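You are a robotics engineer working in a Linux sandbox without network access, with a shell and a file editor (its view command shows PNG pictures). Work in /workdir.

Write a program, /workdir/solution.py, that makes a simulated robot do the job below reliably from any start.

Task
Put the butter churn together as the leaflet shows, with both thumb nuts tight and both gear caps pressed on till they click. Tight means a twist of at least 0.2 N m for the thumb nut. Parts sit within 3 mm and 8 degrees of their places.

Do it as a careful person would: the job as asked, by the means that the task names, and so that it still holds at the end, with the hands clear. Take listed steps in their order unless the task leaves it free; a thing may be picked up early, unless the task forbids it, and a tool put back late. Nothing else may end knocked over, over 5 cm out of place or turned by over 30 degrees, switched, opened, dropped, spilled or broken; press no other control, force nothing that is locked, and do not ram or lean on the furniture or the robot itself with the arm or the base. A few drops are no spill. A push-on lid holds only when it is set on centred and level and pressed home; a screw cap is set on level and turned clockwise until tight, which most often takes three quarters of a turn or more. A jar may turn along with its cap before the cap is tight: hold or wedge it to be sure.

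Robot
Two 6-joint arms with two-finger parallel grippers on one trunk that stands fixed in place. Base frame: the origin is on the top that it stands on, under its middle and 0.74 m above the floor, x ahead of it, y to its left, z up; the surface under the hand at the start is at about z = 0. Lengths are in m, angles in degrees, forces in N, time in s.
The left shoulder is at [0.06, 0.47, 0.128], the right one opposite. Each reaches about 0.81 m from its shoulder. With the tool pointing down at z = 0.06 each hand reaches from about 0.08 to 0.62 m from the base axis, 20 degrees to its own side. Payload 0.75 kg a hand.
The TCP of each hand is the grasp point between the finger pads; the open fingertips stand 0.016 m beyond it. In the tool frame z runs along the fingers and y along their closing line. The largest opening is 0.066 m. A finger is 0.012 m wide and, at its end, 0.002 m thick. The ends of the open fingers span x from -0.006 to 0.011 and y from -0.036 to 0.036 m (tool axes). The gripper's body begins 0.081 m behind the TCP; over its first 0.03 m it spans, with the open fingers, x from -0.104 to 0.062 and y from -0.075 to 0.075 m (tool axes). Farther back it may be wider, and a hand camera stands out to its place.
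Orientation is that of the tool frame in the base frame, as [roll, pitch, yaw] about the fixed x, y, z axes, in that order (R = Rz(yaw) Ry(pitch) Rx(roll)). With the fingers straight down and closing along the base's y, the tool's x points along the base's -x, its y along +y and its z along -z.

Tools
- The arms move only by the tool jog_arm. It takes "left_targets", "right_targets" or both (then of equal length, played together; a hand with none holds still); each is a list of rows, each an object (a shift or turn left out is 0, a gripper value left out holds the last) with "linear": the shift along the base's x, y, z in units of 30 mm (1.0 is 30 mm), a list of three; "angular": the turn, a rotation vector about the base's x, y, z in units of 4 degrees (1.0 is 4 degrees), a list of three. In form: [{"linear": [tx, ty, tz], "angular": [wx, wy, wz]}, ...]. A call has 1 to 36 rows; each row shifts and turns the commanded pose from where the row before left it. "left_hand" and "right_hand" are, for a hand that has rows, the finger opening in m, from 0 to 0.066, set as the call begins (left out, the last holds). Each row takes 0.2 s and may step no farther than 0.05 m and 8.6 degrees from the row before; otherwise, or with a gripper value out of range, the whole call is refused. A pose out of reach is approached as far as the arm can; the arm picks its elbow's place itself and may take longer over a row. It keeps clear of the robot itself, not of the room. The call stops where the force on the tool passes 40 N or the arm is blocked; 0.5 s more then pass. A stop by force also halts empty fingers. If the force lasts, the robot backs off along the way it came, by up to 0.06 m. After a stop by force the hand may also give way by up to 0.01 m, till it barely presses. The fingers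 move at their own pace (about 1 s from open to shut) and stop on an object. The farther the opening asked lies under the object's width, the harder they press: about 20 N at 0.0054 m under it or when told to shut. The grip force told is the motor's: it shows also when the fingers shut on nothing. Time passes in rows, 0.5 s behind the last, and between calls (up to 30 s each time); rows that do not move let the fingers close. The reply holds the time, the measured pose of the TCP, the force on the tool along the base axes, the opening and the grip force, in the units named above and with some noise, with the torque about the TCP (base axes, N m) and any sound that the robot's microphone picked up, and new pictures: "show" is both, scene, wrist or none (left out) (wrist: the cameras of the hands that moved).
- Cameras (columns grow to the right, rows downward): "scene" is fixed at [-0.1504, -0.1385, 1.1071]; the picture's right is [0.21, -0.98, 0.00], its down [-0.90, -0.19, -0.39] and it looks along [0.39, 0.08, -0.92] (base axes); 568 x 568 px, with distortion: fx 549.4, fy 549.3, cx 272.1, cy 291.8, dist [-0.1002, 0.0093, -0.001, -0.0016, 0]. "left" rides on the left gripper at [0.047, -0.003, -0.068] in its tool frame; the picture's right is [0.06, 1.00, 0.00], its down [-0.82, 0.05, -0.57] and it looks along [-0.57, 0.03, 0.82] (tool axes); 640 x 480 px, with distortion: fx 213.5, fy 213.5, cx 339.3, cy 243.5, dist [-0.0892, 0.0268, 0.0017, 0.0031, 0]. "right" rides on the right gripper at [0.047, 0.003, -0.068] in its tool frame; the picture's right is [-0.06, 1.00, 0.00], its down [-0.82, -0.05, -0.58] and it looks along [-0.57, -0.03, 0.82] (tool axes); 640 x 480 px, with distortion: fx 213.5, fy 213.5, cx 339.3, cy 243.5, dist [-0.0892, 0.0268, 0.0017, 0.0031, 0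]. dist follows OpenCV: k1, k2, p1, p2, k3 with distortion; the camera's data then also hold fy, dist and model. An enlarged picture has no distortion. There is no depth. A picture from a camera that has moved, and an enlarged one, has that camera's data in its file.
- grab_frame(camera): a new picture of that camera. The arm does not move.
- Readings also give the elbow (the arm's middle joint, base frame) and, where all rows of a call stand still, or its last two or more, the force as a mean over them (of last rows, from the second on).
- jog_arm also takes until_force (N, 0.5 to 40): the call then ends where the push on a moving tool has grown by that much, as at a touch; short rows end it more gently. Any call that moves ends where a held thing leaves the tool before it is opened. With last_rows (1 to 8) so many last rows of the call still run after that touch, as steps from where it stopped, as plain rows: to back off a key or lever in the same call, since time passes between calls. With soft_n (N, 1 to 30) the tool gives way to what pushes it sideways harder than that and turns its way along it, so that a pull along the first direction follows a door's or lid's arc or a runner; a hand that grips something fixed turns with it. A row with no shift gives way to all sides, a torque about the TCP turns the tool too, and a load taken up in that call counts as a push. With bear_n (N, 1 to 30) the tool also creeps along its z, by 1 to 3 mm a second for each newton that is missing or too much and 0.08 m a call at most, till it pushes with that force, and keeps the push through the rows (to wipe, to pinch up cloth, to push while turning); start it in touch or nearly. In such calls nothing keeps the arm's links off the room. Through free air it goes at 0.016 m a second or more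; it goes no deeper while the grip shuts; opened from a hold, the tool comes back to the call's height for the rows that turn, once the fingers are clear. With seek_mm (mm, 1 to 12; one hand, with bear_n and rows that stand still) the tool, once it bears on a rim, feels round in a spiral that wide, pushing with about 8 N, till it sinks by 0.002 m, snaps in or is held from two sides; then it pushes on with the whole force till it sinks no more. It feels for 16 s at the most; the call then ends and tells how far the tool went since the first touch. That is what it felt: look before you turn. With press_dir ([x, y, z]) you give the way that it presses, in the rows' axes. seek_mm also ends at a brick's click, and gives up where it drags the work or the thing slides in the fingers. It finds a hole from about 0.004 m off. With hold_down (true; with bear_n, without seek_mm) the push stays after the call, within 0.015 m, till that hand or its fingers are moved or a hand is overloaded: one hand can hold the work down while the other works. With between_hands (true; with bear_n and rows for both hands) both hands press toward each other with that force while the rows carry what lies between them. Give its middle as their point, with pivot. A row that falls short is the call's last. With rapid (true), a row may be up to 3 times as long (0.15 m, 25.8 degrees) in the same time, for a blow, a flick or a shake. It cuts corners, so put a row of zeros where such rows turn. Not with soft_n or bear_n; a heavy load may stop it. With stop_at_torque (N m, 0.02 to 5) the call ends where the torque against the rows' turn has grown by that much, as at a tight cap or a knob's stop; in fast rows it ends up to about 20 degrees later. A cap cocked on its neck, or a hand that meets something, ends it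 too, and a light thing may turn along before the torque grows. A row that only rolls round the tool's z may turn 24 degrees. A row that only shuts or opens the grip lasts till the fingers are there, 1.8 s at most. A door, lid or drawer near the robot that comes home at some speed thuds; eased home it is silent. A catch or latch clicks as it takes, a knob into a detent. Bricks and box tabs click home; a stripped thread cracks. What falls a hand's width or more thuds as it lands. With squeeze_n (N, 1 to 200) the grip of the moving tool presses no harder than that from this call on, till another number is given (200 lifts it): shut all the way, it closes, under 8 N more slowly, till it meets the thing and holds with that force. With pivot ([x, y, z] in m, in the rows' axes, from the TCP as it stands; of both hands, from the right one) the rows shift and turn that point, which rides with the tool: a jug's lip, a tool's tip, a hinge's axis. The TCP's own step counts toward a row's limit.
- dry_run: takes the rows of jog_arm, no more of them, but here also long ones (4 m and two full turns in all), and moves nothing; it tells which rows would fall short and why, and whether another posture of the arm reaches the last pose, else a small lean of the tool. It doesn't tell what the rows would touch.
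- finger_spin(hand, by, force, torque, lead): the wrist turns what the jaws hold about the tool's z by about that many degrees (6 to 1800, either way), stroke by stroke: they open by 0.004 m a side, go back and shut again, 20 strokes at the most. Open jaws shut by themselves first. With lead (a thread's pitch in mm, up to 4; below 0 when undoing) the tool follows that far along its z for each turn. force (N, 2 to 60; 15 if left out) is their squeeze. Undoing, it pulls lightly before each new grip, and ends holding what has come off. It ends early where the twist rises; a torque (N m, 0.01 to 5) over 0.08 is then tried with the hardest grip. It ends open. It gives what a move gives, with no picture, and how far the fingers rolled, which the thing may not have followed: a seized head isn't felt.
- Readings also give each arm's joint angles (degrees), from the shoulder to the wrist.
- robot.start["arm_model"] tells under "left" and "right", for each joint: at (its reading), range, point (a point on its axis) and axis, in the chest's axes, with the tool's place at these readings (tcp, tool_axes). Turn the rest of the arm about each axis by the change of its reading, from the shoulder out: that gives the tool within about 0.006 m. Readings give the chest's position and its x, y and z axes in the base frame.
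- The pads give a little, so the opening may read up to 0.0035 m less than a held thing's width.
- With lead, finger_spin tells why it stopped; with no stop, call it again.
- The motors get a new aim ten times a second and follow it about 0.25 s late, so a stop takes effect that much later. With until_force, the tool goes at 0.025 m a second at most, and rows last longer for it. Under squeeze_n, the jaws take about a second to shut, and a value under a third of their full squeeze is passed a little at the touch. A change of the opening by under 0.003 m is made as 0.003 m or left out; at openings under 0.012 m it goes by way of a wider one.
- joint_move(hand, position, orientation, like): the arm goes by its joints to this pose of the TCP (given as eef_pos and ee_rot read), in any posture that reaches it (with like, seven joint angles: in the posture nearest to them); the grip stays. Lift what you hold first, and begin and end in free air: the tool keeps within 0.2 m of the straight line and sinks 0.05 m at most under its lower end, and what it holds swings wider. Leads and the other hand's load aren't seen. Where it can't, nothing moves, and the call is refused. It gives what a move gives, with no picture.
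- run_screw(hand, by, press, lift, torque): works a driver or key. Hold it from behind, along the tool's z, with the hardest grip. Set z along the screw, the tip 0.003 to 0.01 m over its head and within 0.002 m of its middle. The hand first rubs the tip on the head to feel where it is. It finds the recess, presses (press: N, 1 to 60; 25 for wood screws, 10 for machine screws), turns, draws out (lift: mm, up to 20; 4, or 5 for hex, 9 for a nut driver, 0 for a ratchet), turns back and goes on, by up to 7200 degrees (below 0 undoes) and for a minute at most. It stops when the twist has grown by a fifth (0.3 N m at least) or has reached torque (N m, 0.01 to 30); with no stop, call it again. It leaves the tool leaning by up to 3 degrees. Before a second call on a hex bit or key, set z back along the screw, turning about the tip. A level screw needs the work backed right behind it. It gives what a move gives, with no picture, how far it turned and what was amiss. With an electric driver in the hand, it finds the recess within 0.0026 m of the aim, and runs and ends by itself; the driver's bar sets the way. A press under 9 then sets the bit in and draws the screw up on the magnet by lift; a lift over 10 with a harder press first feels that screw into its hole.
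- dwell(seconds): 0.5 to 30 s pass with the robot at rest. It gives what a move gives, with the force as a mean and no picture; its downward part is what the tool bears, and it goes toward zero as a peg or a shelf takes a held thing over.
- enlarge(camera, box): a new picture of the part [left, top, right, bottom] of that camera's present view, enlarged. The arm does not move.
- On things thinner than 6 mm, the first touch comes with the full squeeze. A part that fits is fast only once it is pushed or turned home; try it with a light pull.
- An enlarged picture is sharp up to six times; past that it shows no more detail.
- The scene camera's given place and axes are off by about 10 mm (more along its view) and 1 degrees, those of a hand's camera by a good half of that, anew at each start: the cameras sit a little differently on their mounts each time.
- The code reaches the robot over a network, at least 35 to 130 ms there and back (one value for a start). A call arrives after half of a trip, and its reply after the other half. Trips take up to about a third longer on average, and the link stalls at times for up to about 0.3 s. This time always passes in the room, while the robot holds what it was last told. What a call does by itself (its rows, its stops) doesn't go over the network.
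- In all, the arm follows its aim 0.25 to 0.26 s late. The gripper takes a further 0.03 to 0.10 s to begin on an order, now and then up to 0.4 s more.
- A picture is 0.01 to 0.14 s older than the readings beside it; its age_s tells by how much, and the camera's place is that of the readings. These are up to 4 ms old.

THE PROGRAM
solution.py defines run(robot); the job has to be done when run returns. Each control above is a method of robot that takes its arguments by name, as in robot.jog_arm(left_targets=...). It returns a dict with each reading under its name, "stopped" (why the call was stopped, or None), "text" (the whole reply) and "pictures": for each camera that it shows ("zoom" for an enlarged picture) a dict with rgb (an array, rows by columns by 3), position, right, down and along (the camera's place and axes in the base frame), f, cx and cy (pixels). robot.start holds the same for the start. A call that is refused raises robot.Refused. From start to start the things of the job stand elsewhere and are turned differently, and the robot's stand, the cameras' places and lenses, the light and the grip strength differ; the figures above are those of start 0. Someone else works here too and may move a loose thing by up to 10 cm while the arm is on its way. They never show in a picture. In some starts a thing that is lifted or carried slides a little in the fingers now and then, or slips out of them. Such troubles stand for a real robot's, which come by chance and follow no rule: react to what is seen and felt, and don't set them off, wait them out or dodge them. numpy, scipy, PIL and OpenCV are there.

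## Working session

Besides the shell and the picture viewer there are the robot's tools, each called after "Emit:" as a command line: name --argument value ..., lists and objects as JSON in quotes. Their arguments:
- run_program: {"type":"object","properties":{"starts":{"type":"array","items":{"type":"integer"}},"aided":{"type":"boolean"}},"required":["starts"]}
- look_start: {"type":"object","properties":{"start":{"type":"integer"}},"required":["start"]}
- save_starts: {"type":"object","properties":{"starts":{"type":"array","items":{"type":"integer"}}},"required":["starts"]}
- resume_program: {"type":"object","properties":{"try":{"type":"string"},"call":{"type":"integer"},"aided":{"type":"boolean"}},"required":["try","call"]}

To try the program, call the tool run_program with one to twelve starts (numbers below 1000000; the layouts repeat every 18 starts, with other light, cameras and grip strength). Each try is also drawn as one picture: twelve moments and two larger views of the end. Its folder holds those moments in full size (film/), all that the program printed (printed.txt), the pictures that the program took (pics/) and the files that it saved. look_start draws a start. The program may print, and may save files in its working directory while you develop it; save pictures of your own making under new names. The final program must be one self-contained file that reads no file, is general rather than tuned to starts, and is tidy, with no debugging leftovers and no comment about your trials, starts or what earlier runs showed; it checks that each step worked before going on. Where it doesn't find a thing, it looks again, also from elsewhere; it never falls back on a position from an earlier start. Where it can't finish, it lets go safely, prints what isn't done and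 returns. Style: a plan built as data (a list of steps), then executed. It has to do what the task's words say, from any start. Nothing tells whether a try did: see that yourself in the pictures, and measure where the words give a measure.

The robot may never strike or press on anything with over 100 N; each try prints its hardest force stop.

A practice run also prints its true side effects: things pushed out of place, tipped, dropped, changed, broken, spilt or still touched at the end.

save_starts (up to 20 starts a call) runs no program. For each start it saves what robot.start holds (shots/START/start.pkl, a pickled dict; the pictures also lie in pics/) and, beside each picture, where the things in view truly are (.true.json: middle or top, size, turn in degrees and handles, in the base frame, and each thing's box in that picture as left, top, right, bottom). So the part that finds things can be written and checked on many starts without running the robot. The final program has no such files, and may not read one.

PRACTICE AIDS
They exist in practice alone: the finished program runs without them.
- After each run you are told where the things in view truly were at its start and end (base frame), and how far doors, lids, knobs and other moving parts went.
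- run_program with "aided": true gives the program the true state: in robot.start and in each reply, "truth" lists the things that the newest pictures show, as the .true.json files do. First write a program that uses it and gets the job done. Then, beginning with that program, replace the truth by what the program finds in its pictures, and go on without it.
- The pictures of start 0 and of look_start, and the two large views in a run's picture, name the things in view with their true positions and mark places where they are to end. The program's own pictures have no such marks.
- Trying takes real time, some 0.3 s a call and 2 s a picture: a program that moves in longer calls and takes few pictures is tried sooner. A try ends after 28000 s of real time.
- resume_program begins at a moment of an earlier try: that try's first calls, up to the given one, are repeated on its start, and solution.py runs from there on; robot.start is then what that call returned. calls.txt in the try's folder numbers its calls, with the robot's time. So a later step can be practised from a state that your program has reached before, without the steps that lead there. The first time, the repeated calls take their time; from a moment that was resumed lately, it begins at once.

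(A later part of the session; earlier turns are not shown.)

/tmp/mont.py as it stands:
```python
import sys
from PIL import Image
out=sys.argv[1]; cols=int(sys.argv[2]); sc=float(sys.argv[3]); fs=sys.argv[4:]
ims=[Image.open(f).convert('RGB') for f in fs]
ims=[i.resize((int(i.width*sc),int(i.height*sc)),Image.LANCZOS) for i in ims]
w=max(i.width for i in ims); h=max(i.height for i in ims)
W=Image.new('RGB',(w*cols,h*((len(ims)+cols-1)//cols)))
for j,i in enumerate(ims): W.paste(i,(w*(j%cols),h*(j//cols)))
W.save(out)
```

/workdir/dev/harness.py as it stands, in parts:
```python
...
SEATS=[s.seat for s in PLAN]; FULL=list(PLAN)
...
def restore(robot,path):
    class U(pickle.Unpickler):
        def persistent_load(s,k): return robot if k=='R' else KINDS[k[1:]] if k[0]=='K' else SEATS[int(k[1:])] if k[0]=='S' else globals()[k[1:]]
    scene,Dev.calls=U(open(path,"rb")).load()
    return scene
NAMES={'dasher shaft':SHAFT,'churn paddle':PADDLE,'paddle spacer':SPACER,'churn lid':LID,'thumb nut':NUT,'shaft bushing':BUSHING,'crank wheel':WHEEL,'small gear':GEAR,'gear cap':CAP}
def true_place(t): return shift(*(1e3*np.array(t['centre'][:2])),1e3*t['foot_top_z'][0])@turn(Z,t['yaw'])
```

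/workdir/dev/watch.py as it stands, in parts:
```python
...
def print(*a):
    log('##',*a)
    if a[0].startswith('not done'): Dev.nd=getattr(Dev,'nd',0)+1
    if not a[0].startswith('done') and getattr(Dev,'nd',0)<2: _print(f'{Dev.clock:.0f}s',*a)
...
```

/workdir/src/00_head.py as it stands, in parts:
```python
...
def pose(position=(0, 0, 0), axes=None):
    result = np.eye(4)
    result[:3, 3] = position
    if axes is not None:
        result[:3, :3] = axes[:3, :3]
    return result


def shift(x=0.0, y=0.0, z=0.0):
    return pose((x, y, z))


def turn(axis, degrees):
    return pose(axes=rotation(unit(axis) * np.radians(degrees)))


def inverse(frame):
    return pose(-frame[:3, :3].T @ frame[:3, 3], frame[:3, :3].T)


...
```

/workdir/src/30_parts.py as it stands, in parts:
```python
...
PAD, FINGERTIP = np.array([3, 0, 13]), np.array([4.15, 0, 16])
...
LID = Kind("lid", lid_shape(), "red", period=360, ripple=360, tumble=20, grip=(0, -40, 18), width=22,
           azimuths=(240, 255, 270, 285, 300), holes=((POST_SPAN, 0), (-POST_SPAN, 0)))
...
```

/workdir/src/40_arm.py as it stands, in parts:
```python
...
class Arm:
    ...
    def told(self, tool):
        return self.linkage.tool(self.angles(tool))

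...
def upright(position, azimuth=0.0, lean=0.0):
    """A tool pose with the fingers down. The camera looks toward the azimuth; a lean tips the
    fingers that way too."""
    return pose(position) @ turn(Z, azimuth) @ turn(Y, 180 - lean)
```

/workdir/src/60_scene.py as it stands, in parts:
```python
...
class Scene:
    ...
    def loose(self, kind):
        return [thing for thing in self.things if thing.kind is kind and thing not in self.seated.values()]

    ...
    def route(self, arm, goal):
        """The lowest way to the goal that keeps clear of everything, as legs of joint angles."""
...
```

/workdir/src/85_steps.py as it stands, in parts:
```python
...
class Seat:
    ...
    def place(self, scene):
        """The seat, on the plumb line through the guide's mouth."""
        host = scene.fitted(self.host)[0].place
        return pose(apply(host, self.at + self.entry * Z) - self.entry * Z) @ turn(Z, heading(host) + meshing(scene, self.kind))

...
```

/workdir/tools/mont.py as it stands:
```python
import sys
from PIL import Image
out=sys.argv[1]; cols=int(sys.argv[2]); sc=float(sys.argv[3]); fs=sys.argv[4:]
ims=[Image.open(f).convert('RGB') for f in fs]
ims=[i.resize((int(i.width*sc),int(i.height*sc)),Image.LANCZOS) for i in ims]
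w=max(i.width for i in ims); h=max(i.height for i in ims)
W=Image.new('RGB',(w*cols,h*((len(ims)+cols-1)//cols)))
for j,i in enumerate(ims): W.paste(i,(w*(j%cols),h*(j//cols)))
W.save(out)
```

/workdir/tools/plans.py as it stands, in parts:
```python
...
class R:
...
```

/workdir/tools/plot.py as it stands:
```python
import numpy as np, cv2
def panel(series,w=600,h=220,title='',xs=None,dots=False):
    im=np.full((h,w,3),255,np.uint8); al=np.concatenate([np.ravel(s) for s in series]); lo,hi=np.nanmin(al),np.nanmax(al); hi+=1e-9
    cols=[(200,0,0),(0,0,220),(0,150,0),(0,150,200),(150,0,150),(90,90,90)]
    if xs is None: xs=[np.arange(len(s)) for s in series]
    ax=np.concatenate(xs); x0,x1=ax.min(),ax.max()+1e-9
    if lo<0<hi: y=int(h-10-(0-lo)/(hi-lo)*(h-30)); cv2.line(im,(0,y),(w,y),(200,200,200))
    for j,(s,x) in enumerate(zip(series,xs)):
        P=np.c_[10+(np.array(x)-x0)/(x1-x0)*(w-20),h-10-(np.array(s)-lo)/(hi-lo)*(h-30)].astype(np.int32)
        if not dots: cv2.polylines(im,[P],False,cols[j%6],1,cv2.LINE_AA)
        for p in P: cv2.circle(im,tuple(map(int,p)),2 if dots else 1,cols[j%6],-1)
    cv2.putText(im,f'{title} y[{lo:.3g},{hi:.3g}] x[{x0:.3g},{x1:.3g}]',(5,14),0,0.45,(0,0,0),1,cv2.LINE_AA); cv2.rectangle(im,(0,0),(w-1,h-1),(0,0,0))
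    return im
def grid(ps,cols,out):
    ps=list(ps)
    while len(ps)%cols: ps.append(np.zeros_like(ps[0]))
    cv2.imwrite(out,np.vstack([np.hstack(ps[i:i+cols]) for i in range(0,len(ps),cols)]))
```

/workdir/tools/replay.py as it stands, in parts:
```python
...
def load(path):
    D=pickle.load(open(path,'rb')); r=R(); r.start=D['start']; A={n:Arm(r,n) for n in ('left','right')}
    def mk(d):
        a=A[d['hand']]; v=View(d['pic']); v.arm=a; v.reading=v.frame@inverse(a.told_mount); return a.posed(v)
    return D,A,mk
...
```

View /tmp/m.png

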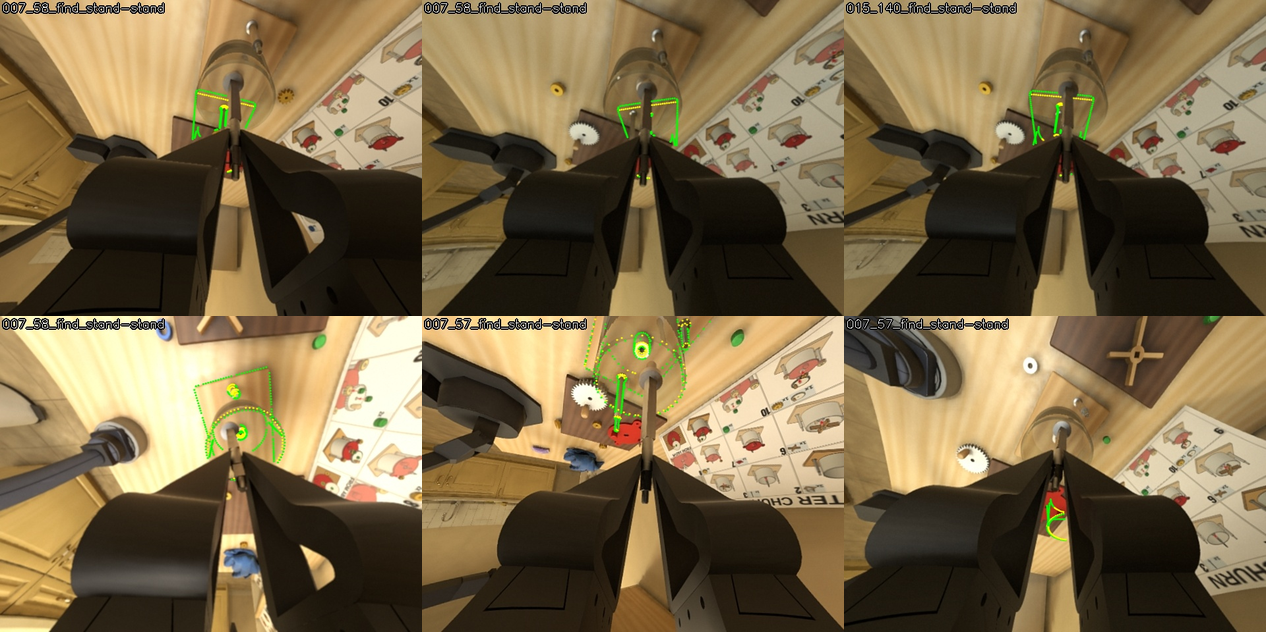

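```bash
cd /workdir && grep -v 'not done\|approach\|  sink .* True\|CHECK\|settle\|  load \|STEP' runs/020_start4/log.txt | cut -c1-190 | sed 's/thumb nut/nut/g; s/stopped in row \([0-9]*\).*/stop row \1/' | grep -v 'fit churn\|fit fitted' | head -90
```

```text
[3 9s]   fingers left 0.98
[18 23s]   fingers right 0.94
[33 41s]   calib 0.87 [array([ 0.3, -0.1, -0.3, -0.4, -2.1,  1.6]), array([ 0.4, -0.1, -0.2, -1. , -3.5,  1.6])] 3s
[33 41s]   fit find_stand stand s=0.48 n=1905 d= [ 167.3 -133.1    0.4    0.1    0.1   18.3] at [ 329.4 -140.2    0.4] yaw -90 tilt 0.1
[33 41s]   things stand [ 329. -140.   73.] | lid [ 434. -415.   32.] | wheel [ 286. -307.   36.] | r cap [413. 187.  20.] | r cap [459. -59.   8.] | pacer [211. -37.   6.] | shing [358. 245
[33 41s]   WAY shaft [411. 234.  81.] left cost 19.9 jaws 24 pick az -57 slant 40 slack 21 | end az -60 slant 40 slack 17 at [ 329. -140.   26.] 1.3s
[39 76s]   loose shaft s=0.73 n=338 d= [ 0.8 -0.2  1.3 -0.1  0.1  2. ] mid [412.1 234.4  82.1] yaw 6 tilt 0  TRUE [401. 234.  81.] foot 16 yaw -85 tilt 0 [haft:0.73 haft:0.73 haft:0.73] 0.8s
[39 76s]   WAY shaft [412. 234.  82.] left cost 19.9 jaws 24 pick az -55 slant 40 slack 20 | end az -60 slant 40 slack 17 at [ 329. -140.   26.] 1.2s
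[57 99s]   fit find_stand stand s=0.54 n=394 d= [ 0.   0.7 -0.1  0.1 -0.1 -0.2] at [ 330.2 -140.4   -0.1] yaw -90 tilt 0.2
[105 141s]   sink -1.5 False in 16: off [-0.7 -1.1 -1. ] F [ 2.1 -2.3  5.8] rot [-1.  -0.9 -0.3] open 6.9 behind 8.3
[113 148s]   INSPECT shaft height 0.7 miss [0.  0.4 0.7] TRUE [ 318. -139.   91.] foot 26 yaw -88 tilt 0 TRUE [ 318. -140.   72.] foot 0 yaw -90 tilt 0
[113 148s] ## done: stand the shaft in the jar's bearing
[113 148s]   WAY paddle [181.  56.   9.] right cost 9.2 jaws 40 pick az 107 slant 2 slack 20 | end az 46 slant 0 slack 35 at [ 330. -140.   64.] 0.2s
[119 167s]   loose paddle s=0.06 n=160 d= [ -0.1  12.3  19.3 -30.2  76.2   8.1] mid [170.1  72.7  19.6] yaw 71 tilt 80  TRUE [106. 104.  11.] foot 0 yaw 58 tilt 0 [ddle:0.07 ddle:0.06 ddle:0
[119 167s] ## setback (slide a paddle onto the shaft): the paddle is not where it was seen
[149 209s]   calib 0.88 [array([ 0.4, -0.1, -0.4, -0.4, -1.9,  1.7]), array([ 0.4, -0.1, -0.1, -1. , -3.5,  1.6])] 2s
[149 209s]   fit find_stand churn s=0.45 n=1904 d= [  -9.9 -208.3    0.1    0.1    0.1   24.1] at [ 329.4 -140.    -0.3] yaw -90 tilt 0.2
[149 209s]   things stand [ 329. -140.   72.] | shaft [ 329. -140.   91.] | lid [ 435. -415.   32.] | wheel [ 285. -306.   36.] | r cap [412. 187.  21.] | r cap [459. -58.   8.] | pacer [211
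[149 209s]   WAY paddle [116. 103.  10.] right cost 12.0 jaws 40 pick az 103 slant 8 slack 16 | end az 46 slant 10 slack 39 at [ 329. -140.   64.] 0.2s
[154 234s]   loose paddle s=0.54 n=310 d= [ 0.7 -0.8  2.1  0.2 -3.4  0.4] mid [116.9 102.7  12.3] yaw 59 tilt 1  TRUE [106. 104.  11.] foot 0 yaw 58 tilt 0 [ddle:0.54 ddle:0.54 ddle:0.54 ddl
[154 234s]   WAY paddle [117. 103.  12.] right cost 12.7 jaws 40 pick az 14 slant 1 slack 9 | end az 46 slant 0 slack 35 at [ 329. -140.   64.] 0.2s
[223 300s]   INSPECT paddle height -0.5 miss [ 0.3  0.7 -0.5] TRUE [ 318. -140.   61.] foot 50 yaw 91 tilt 0 TRUE [ 318. -140.   72.] foot 0 yaw -90 tilt 0
[223 300s] ## done: slide a paddle onto the shaft
[223 300s]   WAY spacer [211. -37.   6.] right cost 9.0 jaws 40 pick az 103 slant 3 slack 35 | end az 47 slant 0 slack 35 at [ 329. -140.   72.] 1.4s
[228 310s]   loose spacer s=0.74 n=241 d= [ 0.  -0.4  1.6 -1.6  2.   4. ] mid [211.2 -37.6   7.9] yaw 2 tilt 1  TRUE [200. -37.   7.] foot 0 yaw 8 tilt 0 [acer:0.74 acer:0.74 acer:0.74] 0.5s
[228 310s]   WAY spacer [211. -38.   8.] right cost 8.5 jaws 40 pick az 135 slant 1 slack 34 | end az 47 slant 0 slack 35 at [ 329. -140.   72.] 1.2s
[307 383s]   INSPECT spacer height 0.2 miss [ 0.  -0.2  0.2] TRUE [ 317. -140.   79.] foot 72 yaw -91 tilt 0 TRUE [ 318. -140.   72.] foot 0 yaw -90 tilt 0
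[307 383s] ## done: slide the spacer onto the shaft
[309 383s]   WAY paddle [279. 200.  24.] FERRY left cost 5.4 jaws 40 pick az -39 slant 0 slack 45 | end az -75 slant 0 slack 23 at [165. -40.   0.] 0.9s
[315 397s]   loose paddle s=0.82 n=316 d= [ 0.7  0.6 -0.3 -0.3 -0.7 -0.2] mid [279.1 200.3  23.6] yaw 6 tilt 1  TRUE [269. 199.  23.] foot 12 yaw -85 tilt 0 [ddle:0.82 ddle:0.82 ddle:0.82] 0
[315 397s]   WAY paddle [279. 200.  24.] FERRY left cost 5.4 jaws 40 pick az -39 slant 1 slack 44 | end az -75 slant 0 slack 23 at [165. -40.   0.] 0.9s
[341 423s]   sink -8.0 False in 3: off [-1.  -0.3 -0.4] F [-0.1  0.2  9.8] rot [-0.1  0.1  0.1] open 23.1 behind 3.4
[344 427s]   WAY paddle [164. -40.  11.] right cost 6.3 jaws 40 pick az 105 slant 0 slack 35 | end az 45 slant 0 slack 33 at [ 329. -140.   87.] 0.1s
[350 444s]   loose paddle s=0.58 n=321 d= [ 0.4 -0.9  1.5  0.4 -0.  -1.3] mid [163.8 -41.4  12.1] yaw -31 tilt 0  TRUE [153. -41.  11.] foot 0 yaw -121 tilt 0 [ddle:0.58 ddle:0.58 ddle:0.58]
[350 444s]   WAY paddle [164. -41.  12.] right cost 6.2 jaws 40 pick az 104 slant 0 slack 35 | end az 45 slant 0 slack 33 at [ 329. -140.   87.] 0.1s
[410 499s]   INSPECT paddle height 0.1 miss [-0.4 -0.1  0.1] TRUE [ 317. -140.   97.] foot 86 yaw 178 tilt 0 TRUE [ 318. -140.   72.] foot 0 yaw -90 tilt 0
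[410 499s] ## done: slide the other paddle onto the shaft
[410 499s]   WAY lid [ 435. -415.   32.] right cost 7.1 jaws 38 pick az 151 slant 1 slack 32 | end az 150 slant 0 slack 35 at [ 329. -141.  120.] 0.1s
[415 510s]   loose lid s=0.57 n=771 d= [ 0.4  0.3  0.8 -1.  -0.3 -0.5] mid [ 435.3 -415.7   32.6] yaw -90 tilt 0  TRUE [ 423. -415.   31.] foot 12 yaw -90 tilt 0 [lid:0.57 lid:0.57 lid:0.57]
[415 510s]   WAY lid [ 435. -416.   33.] right cost 7.0 jaws 38 pick az 150 slant 0 slack 32 | end az 150 slant 0 slack 35 at [ 329. -141.  120.] 0.1s
[467 561s]   sink -1.5 False in 13: off [ 0.3 -0.9  1.1] F [-0.2 -0.7 11.7] rot [ 0.9 -0.8  0.2] open 21.0 behind 6.9
[475 569s]   INSPECT lid height 2.6 miss [-0.  -1.1  2.6] TRUE [ 318. -141.  137.] foot 118 yaw -90 tilt 0 TRUE [ 318. -140.   72.] foot 0 yaw -90 tilt 0
[475 569s] ## setback (set the lid onto the posts): the lid is not on its seat
[475 569s]   WAY lid [ 329. -142.  139.] right cost 7.1 jaws 38 pick az -180 slant 1 slack 35 | end az -180 slant 0 slack 35 at [ 329. -141.  119.] 0.1s
[480 576s]   loose lid s=0.55 n=528 d= [-0.  -0.3 -0.8  0.2  1.1 -0.2] mid [ 329.1 -141.9  138.3] yaw -90 tilt 0  TRUE [ 318. -141.  137.] foot 118 yaw -90 tilt 0 [lid:0.55 lid:0.55 lid:0.55
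[480 576s]   WAY lid [ 329. -142.  138.] right cost 7.1 jaws 38 pick az -180 slant 0 slack 35 | end az -180 slant 0 slack 35 at [ 329. -141.  119.] 0.1s
[524 619s]   sink -1.5 False in 11: off [0.1 0.5 2. ] F [ 0.4 -2.2 10.8] rot [ 0.2 -0.2  0. ] open 21.0 behind 2.9
[530 623s]   sink -1.5 False in 4: off [0.7 1.1 2. ] F [ 0.3 -1.3 10. ] rot [0.1 1.5 0.1] open 21.0 behind 6.9
[544 633s]   sink -1.5 False in 4: off [ 0.9 -0.1  2. ] F [0.4 0.1 7.8] rot [ 0.7 -0.9  0.2] open 21.0 behind 7.0
[559 645s]   sink -1.5 False in 4: off [0.8 0.2 1.8] F [-1.3 -2.9 11.5] rot [ 0.5 -0.5 -0.1] open 21.0 behind 5.8
[567 653s]   INSPECT lid height 1.4 miss [0.4 0.7 1.4] TRUE [ 317. -140.  137.] foot 118 yaw -89 tilt 0 TRUE [ 316. -141.   72.] foot 0 yaw -89 tilt 0
[567 653s] ## done: set the lid onto the posts
[567 653s]   WAY nut [ 330. -407.   19.] right cost 7.6 jaws 42 pick az 5 slant 1 slack 40 | end az 76 slant 0 slack 22 at [326. -63. 126.] 0.7s
[572 666s]   loose nut s=0.81 n=201 d= [ 0.5 -0.2  0.  -0.7 -0.   5.6] mid [ 330.6 -407.2   19.3] yaw 11 tilt 0  TRUE [ 318. -407.   19.] foot 12 yaw -49 tilt 0 [ nut:0.81  nut:0.81  n
[572 666s]   WAY nut [ 331. -407.   19.] right cost 7.5 jaws 42 pick az 11 slant 0 slack 40 | end az 76 slant 0 slack 22 at [326. -63. 126.] 0.5s
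[616 708s]   sink -1.5 False in 7: off [ 0.9  1.4 11.3] F [-0.1 -0.6  9.4] rot [ 0.7 -0.6 -0.3] open 25.1 behind 5.1
[619 709s] ## setback (set a nut onto the left post): row 1 steps farther than a row can; nothing moved
[632 725s]   sink -8.0 False in 2: off [ 2.  -0.2  3.5] F [-3.1 -1.   9.5] rot [ 0.3 -0.5 -0.2] open 25.1 behind 3.0
[639 729s]   WAY nut [ 221. -488.    9.] right cost 15.6 jaws 42 pick az 6 slant 11 slack 16 | end az 77 slant 10 slack 28 at [326. -63. 126.] 0.3s
[646 736s]   loose nut s=0.71 n=174 d= [  6.4  -0.2   6.3 -13.9 -52.2  12.7] mid [ 222.  -487.1   12. ] yaw 20 tilt 55  TRUE [ 209. -486.   12.] foot -7 yaw 111 tilt 55 [ nut:0.19  nut
[670 736s]   WAY nut [ 222. -487.   12.] right cost 25.8 jaws 42 pick az -16 slant 20 slack 21 | end az -178 slant 50 slack 38 at [326. -63. 126.] 3.4s
[707 784s]   sink -1.5 False in 5: off [ 0.8  4.1 20.6] F [-1.2 -0.7  6.9] rot [ 1.  -0.6  0.4] open 25.3 behind 8.5
[732 803s]   sink -1.5 False in 6: off [ 1.6  1.1 19.4] F [-3.1 -3.7  9.8] rot [ 0.8 -0.8 -0.5] open 25.2 behind 8.7
[749 816s]   sink -1.5 False in 10: off [-0.1 -0.4  8.7] F [-2.3  1.2  6.3] rot [ 1.7 -0.3  0.2] open 25.3 behind 9.6
[757 823s]   INSPECT nut height 6.3 miss [ 0.2 -0.5  6.3] TRUE [313. -63. 139.] foot 132 yaw -44 tilt 0 TRUE [ 315. -141.   72.] foot 0 yaw -88 tilt 0
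[757 823s] ## done: set a nut onto the left post
[768 839s]   fit pinch_nut nut s=0.78 n=98 d= [-0.8  0.1  0.2 -0.1 -0.2  0.2] at [324.9 -63.9 132.9] yaw -164 tilt 0.2
[778 857s]   stroke 0.00 friction 0.04 spin 171 F [-3.7 -1.1  1.5] open 25.1 22.4 [0.03, 0.05, 0.05, 0.04] TRUE [302. -60. 138.] foot 131 yaw -8 tilt 0
[781 862s]   fit pinch_nut nut s=0.77 n=98 d= [ 8.8 -6.2 -0.7 -0.  -0.  -8.5] at [314.7 -60.5 132.3] yaw -172 tilt 0.3
[795 882s]   stroke -0.01 friction 0.05 spin 172 F [-0.5  0.3  5.6] open 25.1 22.0 [0.05, 0.04, 0.03, 0.04] TRUE [303. -60. 137.] foot 130 yaw 135 tilt 0
[798 888s]   fit pinch_nut nut s=0.79 n=98 d= [ 0.2  0.2 -0.8 -0.  -0.1  7.2] at [314.6 -60.7 131.5] yaw -165 tilt 0.4
[807 906s]   stroke 0.04 friction 0.02 spin 171 F [-1.8 -0.3  0.4] open 25.1 22.1 [0.01, 0.03, 0.07, 0.05] TRUE [293. -57. 137.] foot 130 yaw 173 tilt 0
[810 911s]   fit pinch_nut nut s=0.78 n=97 d= [ 8.3 -5.2 -0.9 -0.1  0.1  4.9] at [305.2 -57.9 130.7] yaw -160 tilt 0.3
[819 927s]   stroke 0.01 friction 0.04 spin 171 F [-1.8  1.3 -1. ] open 26.0 21.5 [0.04, 0.05, 0.03, 0.08] TRUE [285. -56. 136.] foot 129 yaw -102 tilt 0
[822 932s]   fit pinch_nut nut s=0.76 n=97 d= [ 7.6 -3.8 -0.6 -0.1 -0.  11.9] at [296.8 -56.8 130.2] yaw -148 tilt 0.4
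[831 948s]   stroke 0.04 friction 0.02 spin 172 F [-1.8  1.5 -1.4] open 26.0 21.9 [0.01, 0.0, 0.03, 0.09] TRUE [277. -56. 135.] foot 128 yaw -58 tilt 0
[834 953s]   fit pinch_nut nut s=0.75 n=97 d= [ 6.3 -3.9 -1.2 -0.   0.1  2.1] at [289.3 -56.8 129.1] yaw -146 tilt 0.4
[843 969s]   stroke 0.02 friction 0.02 spin 171 F [-2.4  0.2 -0.7] open 25.1 21.9 [0.04, 0.0, 0.04, 0.04] TRUE [269. -56. 134.] foot 127 yaw -38 tilt 0
[846 974s]   fit pinch_nut nut s=0.77 n=97 d= [ 6.7 -4.6 -0.8  0.   0.   9. ] at [281.2 -56.8 128.3] yaw -137 tilt 0.4
[855 990s]   stroke 0.03 friction 0.03 spin 171 F [-2.5 -0.8  1. ] open 26.0 21.9 [0.02, 0.04, 0.06, 0.05] TRUE [260. -55. 133.] foot 126 yaw 8 tilt 0
[858 995s]   fit pinch_nut nut s=0.72 n=98 d= [ 6.3 -6.4 -0.8  0.  -0.   2.7] at [272.2 -56.3 127.5] yaw -134 tilt 0.4
[864 1004s]   >> jog_arm stop row 10
[872 1013s]   stroke 0.19 friction 0.02 spin -44 F [ 1.4  2.9 -1.9] open 26.0 22.1 [0.03, 0.01, -0.1, 0.2, 0.22, 0.27, 0.33, 0.26, 0.24, 0.18] TRUE [257. -56. 133.] foot 126 yaw -58 tilt 0
[875 1016s]   fit pinch_nut nut s=0.72 n=98 d= [ 3.  -2.  -0.3  0.  -0.   1.1] at [268.7 -57.  127.2] yaw -133 tilt 0.4
[887 1028s]   >> jog_arm stop row 2
[893 1035s]   >> jog_arm stop row 3
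[893 1035s] ## setback (tighten the left nut): the right arm was stopped: stop row 3
[901 1046s] ## setback (tighten the left nut): the stand is not where it was
[931 1085s]   calib 0.85 [array([ 0.3, -0.2, -0.2, -0.4, -2.1,  1.6]), array([ 0.5, -0.1, -0.2, -1. , -3.5,  1.7])] 2s
[931 1085s]   fit find_stand churn s=0.43 n=1766 d= [-2.2 -0.3 -1.   0.1  0.1 -2.8] at [ 277.8 -134.7   -1. ] yaw -73 tilt 0.1
```

```bash
cd /workdir && grep -v 'not done\|CHECK\|settle' runs/020_start12/log.txt | awk -F'[][ ]' '$2>370' | cut -c1-200 | head -50
```

```text
[375 438s]   loose lid s=0.56 n=767 d= [ 0.8 -0.2 -1.3  0.2  0.6 -0.2] mid [ 359.7 -211.7   32.3] yaw 92 tilt 0  TRUE [ 354. -211.   31.] foot 12 yaw 92 tilt 0 [lid:0.56 lid:0.56 lid:0.56] 1.9s
[375 438s]   WAY lid [ 360. -212.   32.] right cost 7.3 jaws 38 pick az -28 slant 0 slack 37 | end az 150 slant 0 slack 18 at [272.   9. 120.] 0.1s
[382 447s]   approach 25.4 in 6: off [-0.  -0.2 25.3] F [-0.3 -0.2  1.2] rot [-0.1 -0.1 -0. ] open 38.0
[387 451s]   sink -0.2 True in 5: off [ 0.1 -0.1 -1.3] F [0.3 0.7 0.5] rot [0.2 0.  0. ] open 38.0 behind 0.0
[390 454s]   load lid s=0.59 n=186 d= [-0.8  0.7  0.3  0.7 -1.  -0.8] mid [ 358.9 -212.9   32.5] yaw 91 tilt 1 open 20.9 grip 24.6 TRUE [ 353. -212.   31.] foot 12 yaw 91 tilt 0 [lid:0.59] 0.1s
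[392 457s]   >> jog_arm stopped in row 4 (right hand): the held thing left the tool; the commanded pose is now the measured one stopped in row 4 (right hand): the held thing left the tool; the command
[392 457s] ## setback (set the lid onto the posts): a part slipped out of the right hand
[424 495s]   calib 0.88 [array([ 1.1, -0. , -0.3, -2.6, -0.6,  0.2]), array([ 0.8,  0.6, -1. , -2.2, -0.8, -3.3])] 2s
[424 495s]   fit find_stand churn s=0.45 n=1676 d= [ 4.  -1.7 -0.5 -0.1 -0.  -0.2] at [272.2   8.8  -0.5] yaw -90 tilt 0.0
[424 495s]   things stand [272.   9.  72.] | pacer [273.   9.  80.] | shaft [272.   9.  92.] | addle [272.   9.  61.] | addle [272.   9.  97.] | lid [ 371. -213.   34.] | wheel [ 115. -164.   25.] | r
[424 495s] STEP 4 set the lid onto the posts
[424 495s]   WAY lid [ 371. -213.   34.] right cost 8.7 jaws 38 pick az 3 slant 11 slack 40 | end az -180 slant 10 slack 16 at [272.   9. 119.] 0.1s
[429 521s]   loose lid s=0.57 n=529 d= [ 0.9 -1.  -2.4 -1.4 -0.1 -0.1] mid [ 371.4 -212.    31.8] yaw 93 tilt 2  TRUE [ 366. -211.   31.] foot 12 yaw 92 tilt 0 [lid:0.57 lid:0.57 lid:0.57] 1.5s
[429 521s]   WAY lid [ 371. -212.   32.] right cost 8.7 jaws 38 pick az 3 slant 12 slack 39 | end az -180 slant 10 slack 16 at [272.   9. 119.] 0.1s
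[437 529s]   approach 22.3 in 7: off [-1.1  0.9 22.2] F [-0.6  0.   1.5] rot [-0.1  0.2  0.2] open 38.0
[441 532s]   sink -0.2 True in 4: off [-0.4  0.4 -0.8] F [0.6 0.1 1.3] rot [ 0.2 -0.1  0.2] open 38.0 behind 0.6
[444 535s]   load lid s=0.55 n=249 d= [ 0.5 -0.6  0.9  0.6 -0.3 -0.5] mid [ 371.5 -212.4   31.9] yaw 92 tilt 2 open 21.1 grip 24.5 TRUE [ 365. -212.   31.] foot 12 yaw 92 tilt 0 [lid:0.55] 0.1s
[446 542s]   >> jog_arm None right hand out of reach, approached as far as the arm can: row 28 (row 28: joint 5 at its end (1 is at the shoulder); short by 0.006 m and 4.0 degrees)
[446 542s] ## setback (set the lid onto the posts): the right arm did not get where it was going
[449 551s]   load lid s=0.56 n=248 d= [ 0.2 -0.3 -1.1 -1.  -0.6 -0.1] mid [ 361.8 -219.3   85.4] yaw 93 tilt 4 open 21.1 grip 24.8 TRUE [ 355. -218.   84.] foot 60 yaw 93 tilt 3 [lid:0.56] 0.1s
[454 555s]   approach 24.0 in 5: off [-0.5 -0.3 23.7] F [-0.7  0.5 -0.3] rot [-0.2  0.1  0.2] open 21.1
[458 558s]   sink 6.0 True in 4: off [ 1.4 -1.1  5.8] F [ 1.2  0.  -1. ] rot [-0.  -0.2 -0.2] open 21.1 behind 1.3
[461 560s]   sink -8.0 False in 3: off [ 1.5 -0.9 -0.7] F [-1.3 -0.3  5.9] rot [ 0.1 -0.4 -0.3] open 21.1 behind 3.3
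[464 563s] STEP 4 set the lid onto the posts
[464 563s]   WAY lid [ 373. -213.   31.] right cost 9.3 jaws 38 pick az 32 slant 3 slack 37 | end az -150 slant 0 slack 19 at [272.   9. 119.] 0.1s
[469 571s]   loose lid s=0.52 n=765 d= [-0.7  1.2  1.7  2.3  0.1  0.1] mid [ 372.6 -213.3   32.5] yaw 92 tilt 0  TRUE [ 367. -212.   31.] foot 12 yaw 92 tilt 0 [lid:0.52 lid:0.52 lid:0.52 lid:0.52 lid
[469 571s]   WAY lid [ 373. -213.   33.] right cost 10.0 jaws 38 pick az 32 slant 0 slack 36 | end az -150 slant 0 slack 19 at [272.   9. 119.] 0.1s
[474 580s]   approach 25.5 in 4: off [ 0.1  0.3 26.5] F [ 0.8 -0.1  1. ] rot [ 0.  -0.2  0.1] open 38.0
[479 584s]   sink -0.2 True in 5: off [-0.4  0.5 -0.3] F [0.4 0.5 1.1] rot [ 0.  -0.1  0.3] open 38.0 behind 1.1
[482 586s]   load lid s=0.52 n=193 d= [2.3 0.1 1.4 0.6 0.7 0.2] mid [ 372.5 -212.1   33.2] yaw 93 tilt 1 open 21.1 grip 25.1 TRUE [ 366. -211.   31.] foot 12 yaw 93 tilt 0 [lid:0.52] 0.1s
[484 594s]   >> jog_arm None right hand out of reach, approached as far as the arm can: row 26 (row 26: joint 5 at its end (1 is at the shoulder); short by 0.012 m and 7.0 degrees)
[484 594s] ## setback (set the lid onto the posts): the right arm did not get where it was going
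[487 600s]   load lid s=0.54 n=195 d= [-0.1 -0.2 -0.8 -0.6 -0.8  0. ] mid [ 367.8 -216.1   89.4] yaw 93 tilt 2 open 21.1 grip 24.5 TRUE [ 361. -215.   87.] foot 65 yaw 93 tilt 2 [lid:0.54] 0.1s
[491 603s]   approach 24.0 in 4: off [ 0.4 -0.2 25.1] F [0. 0. 0.] rot [-0.1  0.1  0.2] open 21.1
[495 606s]   sink 6.0 True in 4: off [-0.5 -0.4  5. ] F [-0.6  0.3 -0.3] rot [0.  0.  0.1] open 21.1 behind 0.0
[498 609s]   sink -8.0 False in 3: off [-0.7 -0.4 -0.1] F [-1.2 -0.4 10.2] rot [ 0.2 -0.   0.1] open 21.1 behind 3.3
```

```bash
cd /workdir && grep -A3 '^\[616' runs/020_start4/log.txt | cut -c1-200; head -8 runs/020_start14/calls.txt | cut -c1-400; python3 - <<'EOF'
import pickle,numpy as np
np.set_printoptions(precision=1,suppress=True)
for s in range(18):
    try: d=pickle.load(open(f'/workdir/shots/{s}/start.pkl','rb'))
    except Exception as e: print(s,e); continue
    print(s,np.array(d['left_eef_pos'])*1e3,d['left_ee_rot'],np.array(d['right_eef_pos'])*1e3,d['right_ee_rot'])
print(d['arm_model']['right']['range'],d['arm_model']['right']['at'])
EOF
ls runs/020_start14/film; python3 tools/mont.py /tmp/m.png 3 0.8 $(ls runs/020_start14/film/* | head -2) runs/020_start14/pics/000_left.png 2>&1 | tail -1
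```

```text
[616 708s]   sink -1.5 False in 7: off [ 0.9  1.4 11.3] F [-0.1 -0.6  9.4] rot [ 0.7 -0.6 -0.3] open 25.1 behind 5.1
[618 709s]   load thumb nut s=0.71 n=88 d= [-3.3 -0.7  1.8 -3.2 20.5  4.5] mid [325.1 -61.9 147.1] yaw 66 tilt 20 open 25.1 grip 22.2 TRUE [314. -61. 146.] foot 134 yaw 4 tilt 21 [ nut:0.18  nut:0.71]
[619 709s] ## setback (set a thumb nut onto the left post): row 1 steps farther than a row can; nothing moved
[622 717s]   load thumb nut s=0.66 n=87 d= [-0.1 -0.  -0.  -0.   0.1 -0. ] mid [ 332.2 -403.9   72.7] yaw -4 tilt 1 open 25.1 grip 22.5 TRUE [ 320. -404.   72.] foot 64 yaw -64 tilt 1 [ nut:0.66] 0.1s
1 2.0 s jog_arm
2 4.6 s jog_arm
3 4.8 s enlarge
4 6.2 s jog_arm
5 7.5 s jog_arm
6 8.9 s jog_arm
7 10.4 s jog_arm
8 11.7 s jog_arm
0 [345.2 301.7 266.6] [179.4, -1.0, -180.0] [287.1 -19.  226.8] [-178.9, -0.7, -179.5]
1 [320.6 149.  228.4] [179.0, -0.8, 179.9] [339.8 -90.4 227.3] [-178.9, -0.9, -179.6]
2 [323.9 140.5 228.2] [179.0, -0.8, 179.8] [ 323.5 -139.7  228.5] [-179.2, -0.8, -179.4]
3 [355.2 220.3 228.6] [179.2, -1.0, 179.8] [347.1 -53.4 226.7] [-178.9, -0.8, -179.5]
4 [345.6  70.2 226.7] [178.9, -0.8, 179.6] [ 316.  -156.5  249.3] [-179.1, -0.9, -179.6]
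5 [280.3 216.7 307.7] [179.2, -0.7, 179.8] [286.5 -25.  263.3] [-178.9, -0.6, -179.5]
6 [342.5 282.3 280.6] [179.5, -0.8, 179.9] [277.5 -75.6 273.9] [-179.0, -0.5, -179.7]
7 [341.1  89.5 227.2] [179.0, -0.8, 179.7] [ 268.6 -231.   324.5] [-179.2, -0.7, -179.8]
8 [352.1 224.7 229. ] [179.2, -0.9, 179.9] [343.1 -77.9 227.3] [-178.9, -0.6, -179.5]
9 [356.7 217.8 229.1] [179.2, -0.9, 179.8] [346.7 -56.9 227.3] [-179.0, -0.8, -179.4]
10 [329.2 129.7 256.4] [179.0, -0.8, 179.8] [ 325.  -134.6  228. ] [-179.0, -0.8, -179.6]
11 [306.1 177.3 261.3] [179.1, -0.7, 179.8] [347.  -56.8 227.1] [-179.0, -0.8, -179.5]
12 [361.  210.1 228.8] [179.2, -0.9, 179.7] [ 337.1 -101.5  252.6] [-179.0, -0.8, -179.6]
13 [322.5 143.3 228.4] [179.1, -0.8, 179.6] [ 328.2 -126.7  228. ] [-179.0, -0.8, -179.6]
14 [394.6 468.9 202. ] [179.9, -1.2, -180.0] [ 288.5 -303.6  349.2] [-179.3, -0.8, -179.9]
15 [351.  227.2 229.2] [179.3, -0.9, 179.8] [ 324.8 -136.5  251.3] [-179.0, -0.8, -179.7]
16 [372.4 269.3 229.2] [179.3, -1.0, 179.9] [346.8 -54.4 227. ] [-178.9, -0.8, -179.4]
17 [285.1 307.4 316.9] [179.4, -0.8, -180.0] [348.6 -45.4 226.7] [-178.9, -0.8, -179.5]
[[-175.0, 175.0], [-104.0, 70.0], [0.0, 0.0], [2.0, 178.0], [-175.0, 175.0], [-105.0, 126.0], [-175.0, 175.0]] [55.76, 39.66, 0.0, 29.75, 0.1, 111.96, 55.28]
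00_0s.png
01_12s.png
02_18s.png
03_31s.png
04_45s.png
05_81s.png
06_87s.png
07_98s.png
08_111s.png
09_124s.png
10_132s.png
11_139s.png
```

```bash
cd /workdir && ls runs/020_start14/pics | head -8; python3 tools/mont.py /tmp/m.png 3 0.75 runs/020_start14/film/00_0s.png runs/020_start14/film/01_12s.png shots/14/pics/000_scene.png shots/14/pics/000_left.png $(ls runs/020_start14/pics/*left*.png | sed -n '2,3p')
```

```text
000_left.json
000_left.png
000_right.json
000_right.png
000_scene.json
000_scene.png
003_zoom.json
003_zoom.png
```

View /tmp/m.png

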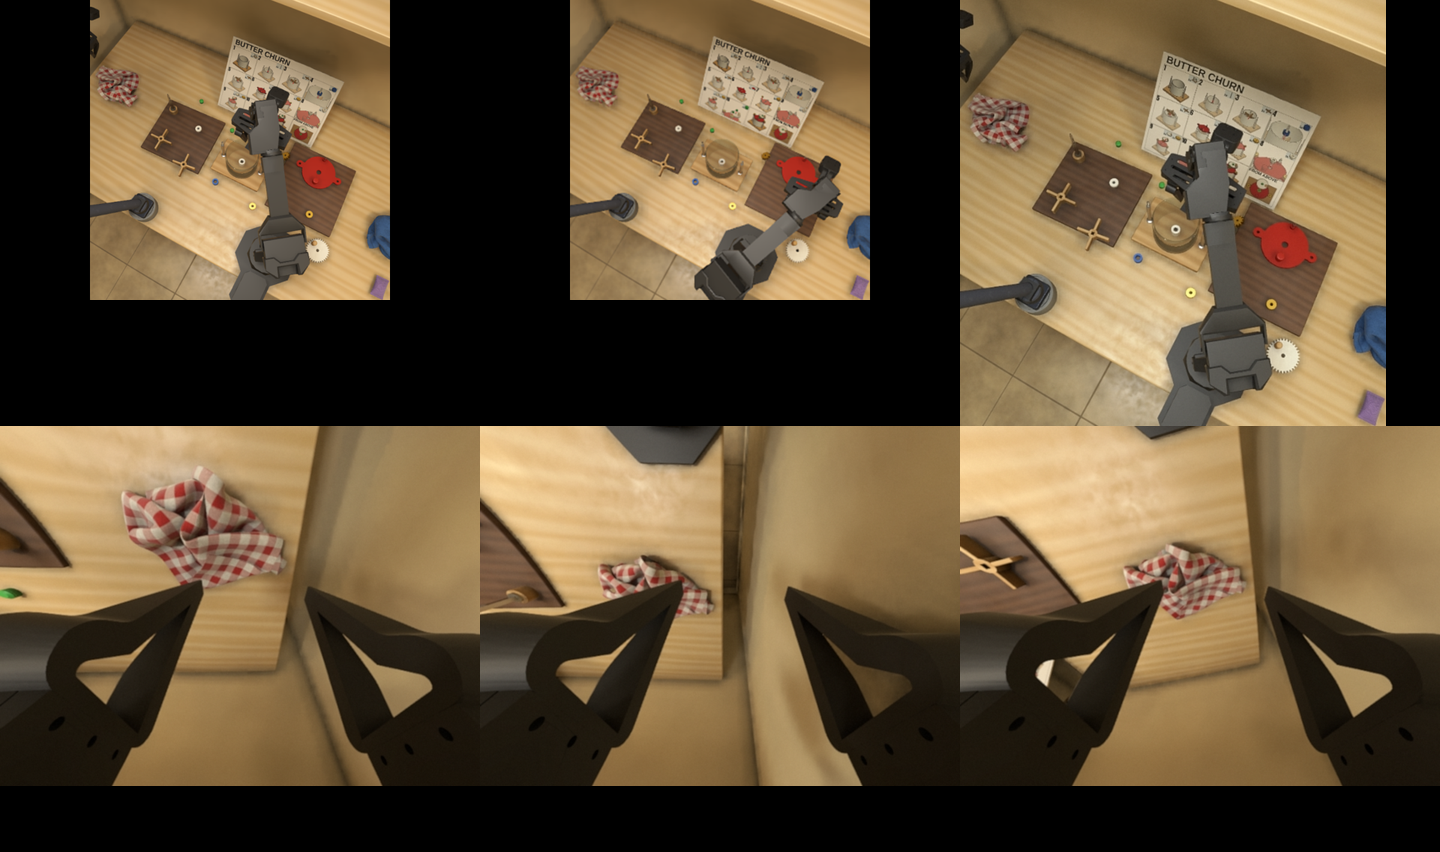

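```bash
cd /workdir && awk -F'[][ ]' '$2>=844 && $2<=852' runs/020_start0/log.txt | cut -c1-200; echo; grep -h 'approach' runs/020_start{0,4,12}/log.txt | sed 's/F \[.*rot/rot/' | cut -c1-100 | awk 'NR%3==0' | head -24; cat tools/lib.py | head -20; cat > /tmp/r.py <<'EOF'
exec(open('/workdir/tools/plans.py').read().split("if __name__")[0])
scene=restore(R(),'/workdir/runs/020_start12/state_3.pkl'); arm=scene.arms[1]
lid=scene.loose(LID)[0]; lid.place=shift(372,-213,14)@turn(Z,92)
tool=lid.place@upright(LID.grip,300)@pose(-PAD); arm.reading=arm.told(shift(z=30)@tool); arm.load=lid; lid.grip=inverse(tool)@lid.place; arm.opening=21; arm.jaws=0
seat=SEATS[4]; goal=shift(z=54)@seat.place(scene)@inverse(lid.grip)
print(arm.linkage.limits)
for leg in scene.route(arm,goal):
    for a in leg[::3]+leg[-1:]: print(a.round(),arm.linkage.tool(a)[:3,3].round())
    print()
EOF
python3 /tmp/r.py
```

```text
[844 956s]   WAY thumb nut [ 110. -344.    7.] right cost 11.0 jaws 42 pick az 68 slant 0 slack 18 | end az 68 slant 0 slack 26 at [279. -56. 125.] 1.0s
[848 965s]   approach 16.0 in 3: off [-0.3  0.6 17.5] F [2.  0.9 0.5] rot [-0.  -0.1  0.2] open 43.0
[849 966s]   >> jog_arm None right hand out of reach, approached as far as the arm can: row 1 (row 1: the arm would meet the robot's body; short by 0.006 m and 0.0 degrees)
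[850 967s]   >> jog_arm None right hand out of reach, approached as far as the arm can: row 1 (row 1: the arm would meet the robot's body; short by 0.005 m and 0.0 degrees)
[850 967s]   sink -0.2 False in 2: off [-0.3  0.5 16.8] F [-0.2  0.   0.9] rot [-0.1 -0.1  0.2] open 43.0 behind 9.7
[850 967s] ## setback (set the other thumb nut onto the right post): the fingers met something beside the thumb nut
[852 969s] STEP 7 set the other thumb nut onto the right post

[86 122s]   >> jog_arm None left hand out of reach, approached as far as the arm can: row 8 (row 8: 
[198 239s]   approach 15.1 in 3: off [ 1.5  0.1 15.9] rot [-0.1 -0.3 -0.1] open 39.8
[319 384s]   approach 13.2 in 5: off [-0.3 -1.1 13.2] rot [-0.1  0.  -0.1] open 40.6
[397 468s]   approach 24.8 in 6: off [ 0.1  0.2 25.9] rot [ 0.2 -0.1 -0.1] open 38.0
[459 522s]   approach 5.2 in 13: off [-0.5  0.4  5.2] rot [0.1 0.1 0.1] open 21.0
[513 587s]   approach 23.0 in 4: off [ 0.1  0.3 23.6] rot [-0.2 -0.  -0.2] open 25.1
[849 966s]   >> jog_arm None right hand out of reach, approached as far as the arm can: row 1 (row 1
[1021 1024s]   approach 23.0 in 7: off [-0.7  0.  23.3] rot [-0.1  0.1 -0.2] open 25.1
[89 128s]   approach 24.0 in 24: off [ 0.6  0.1 23.3] rot [0.  0.  0.1] open 6.9
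[244 326s]   approach 15.1 in 15: off [-0.6 -1.2 15.2] rot [-0.2  0.1 -0. ] open 40.0
[334 418s]   approach 24.0 in 5: off [-0.8 -0.  24.8] rot [-0.3  0.1 -0.2] open 23.1
[420 517s]   approach 25.4 in 4: off [-0.6  1.  26.1] rot [-0.2  0.   0. ] open 37.9
[513 610s]   approach 30.0 in 7: off [ 0.2  0.6 31.3] rot [ 0.   0.1 -0.1] open 21.0
[555 642s]   approach 5.0 in 9: off [ 0.5 -0.4  6.4] rot [ 0.1 -0.3 -0.2] open 21.0
[627 721s]   approach 24.0 in 5: off [-0.4 -0.5 24.1] rot [ 0.1  0.4 -0.2] open 25.1
[726 798s]   approach 23.6 in 17: off [ 0.2 -0.2 25.4] rot [0.2 0.  0. ] open 25.2
[945 1118s]   approach 12.0 in 7: off [ 1.2 -0.9 12. ] rot [ 0.2  0.1 -0.4] open 37.9
[117 186s]   approach 36.0 in 5: off [ 0.7 -0.3 36.8] rot [-0.1 -0.1 -0. ] open 23.8
[172 243s]   approach 13.0 in 4: off [ 0.3 -0.8 13.9] rot [-0.2 -0.2 -0. ] open 40.1
[266 335s]   approach 88.0 in 4: off [ 0.5 -0.3 88.1] rot [0.3 0.3 0.2] open 23.0
[382 447s]   approach 25.4 in 6: off [-0.  -0.2 25.3] rot [-0.1 -0.1 -0. ] open 38.0
[454 555s]   approach 24.0 in 5: off [-0.5 -0.3 23.7] rot [-0.2  0.1  0.2] open 21.1
[491 603s]   approach 24.0 in 4: off [ 0.4 -0.2 25.1] rot [-0.1  0.1  0.2] open 21.1
import glob, pickle, sys, json, os
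sys.path.insert(0,'/workdir/tools')
from plot import *
for f in sorted(glob.glob('/workdir/src/*.py')): exec(compile(open(f).read(),f,'exec'))
np.set_printoptions(precision=2,suppress=True,linewidth=200)
def draw(view,items,screens=(),im=None,k=1):
    if im is None: im=cv2.resize(view.rgb[...,::-1].copy(),None,fx=k,fy=k,interpolation=cv2.INTER_CUBIC)
    for j,(shape,place) in enumerate(items):
        t=Trace(view,shape,place,screens,limit=3000)
        for p,w,c in zip(t.pixels,t.weight,t.contour):
            cv2.circle(im,tuple(((p+0.5)*k*16-8).astype(int).tolist()),14,[(0,255,0),(255,0,255),(255,255,0)][j%3] if c else (0,255,255),-1,cv2.LINE_AA,4)
    return im
def label(im,s): cv2.putText(im,s,(3,14),0,0.5,(0,0,0),3); cv2.putText(im,s,(3,14),0,0.5,(255,255,255),1); return im
def crop(im,c,w,h,out=None):
    u,v=int(c[0]-w/2),int(c[1]-h/2); M=np.float32([[1,0,-u],[0,1,-v]]); im=cv2.warpAffine(im,M,(int(w),int(h)))
    return im if out is None else cv2.resize(im,out,interpolation=cv2.INTER_AREA if out[0]<w else cv2.INTER_CUBIC)
[[-175.    175.  ]
 [-182.79   -8.79]
 [  -9.21  166.79]
 [-175.    175.  ]
 [-105.    126.  ]
 [-175.    175.  ]]
[ 35. -60.  76.   2.  75.   8.] [ 413. -210.  108.]
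[ 35. -62.  60.   2.  93.   8.] [ 414. -210.  207.]
[ 35. -63.  55.   2.  99.   8.] [ 408. -214.  240.]

[ 37. -62.  54.   2.  99.   2.] [ 405. -203.  241.]
[ 41. -60.  50.   2. 101. -16.] [ 392. -171.  243.]
[ 45. -57.  46.   2. 102. -34.] [ 375. -140.  244.]
[ 50. -55.  42.   2. 104. -52.] [ 356. -110.  245.]
[ 54. -52.  38.   2. 106. -70.] [333. -82. 245.]
[ 58. -50.  34.   2. 107. -88.] [308. -56. 245.]
[  62.  -47.   30.    2.  109. -106.] [280. -32. 244.]
[  67.  -45.   26.    2.  110. -124.] [250. -10. 242.]
[  70.  -43.   23.    2.  111. -136.] [228.   3. 241.]

[  70.  -45.   29.    2.  106. -136.] [228.   4. 224.]
[  70.  -47.   36.    2.  102. -136.] [228.   2. 206.]
```

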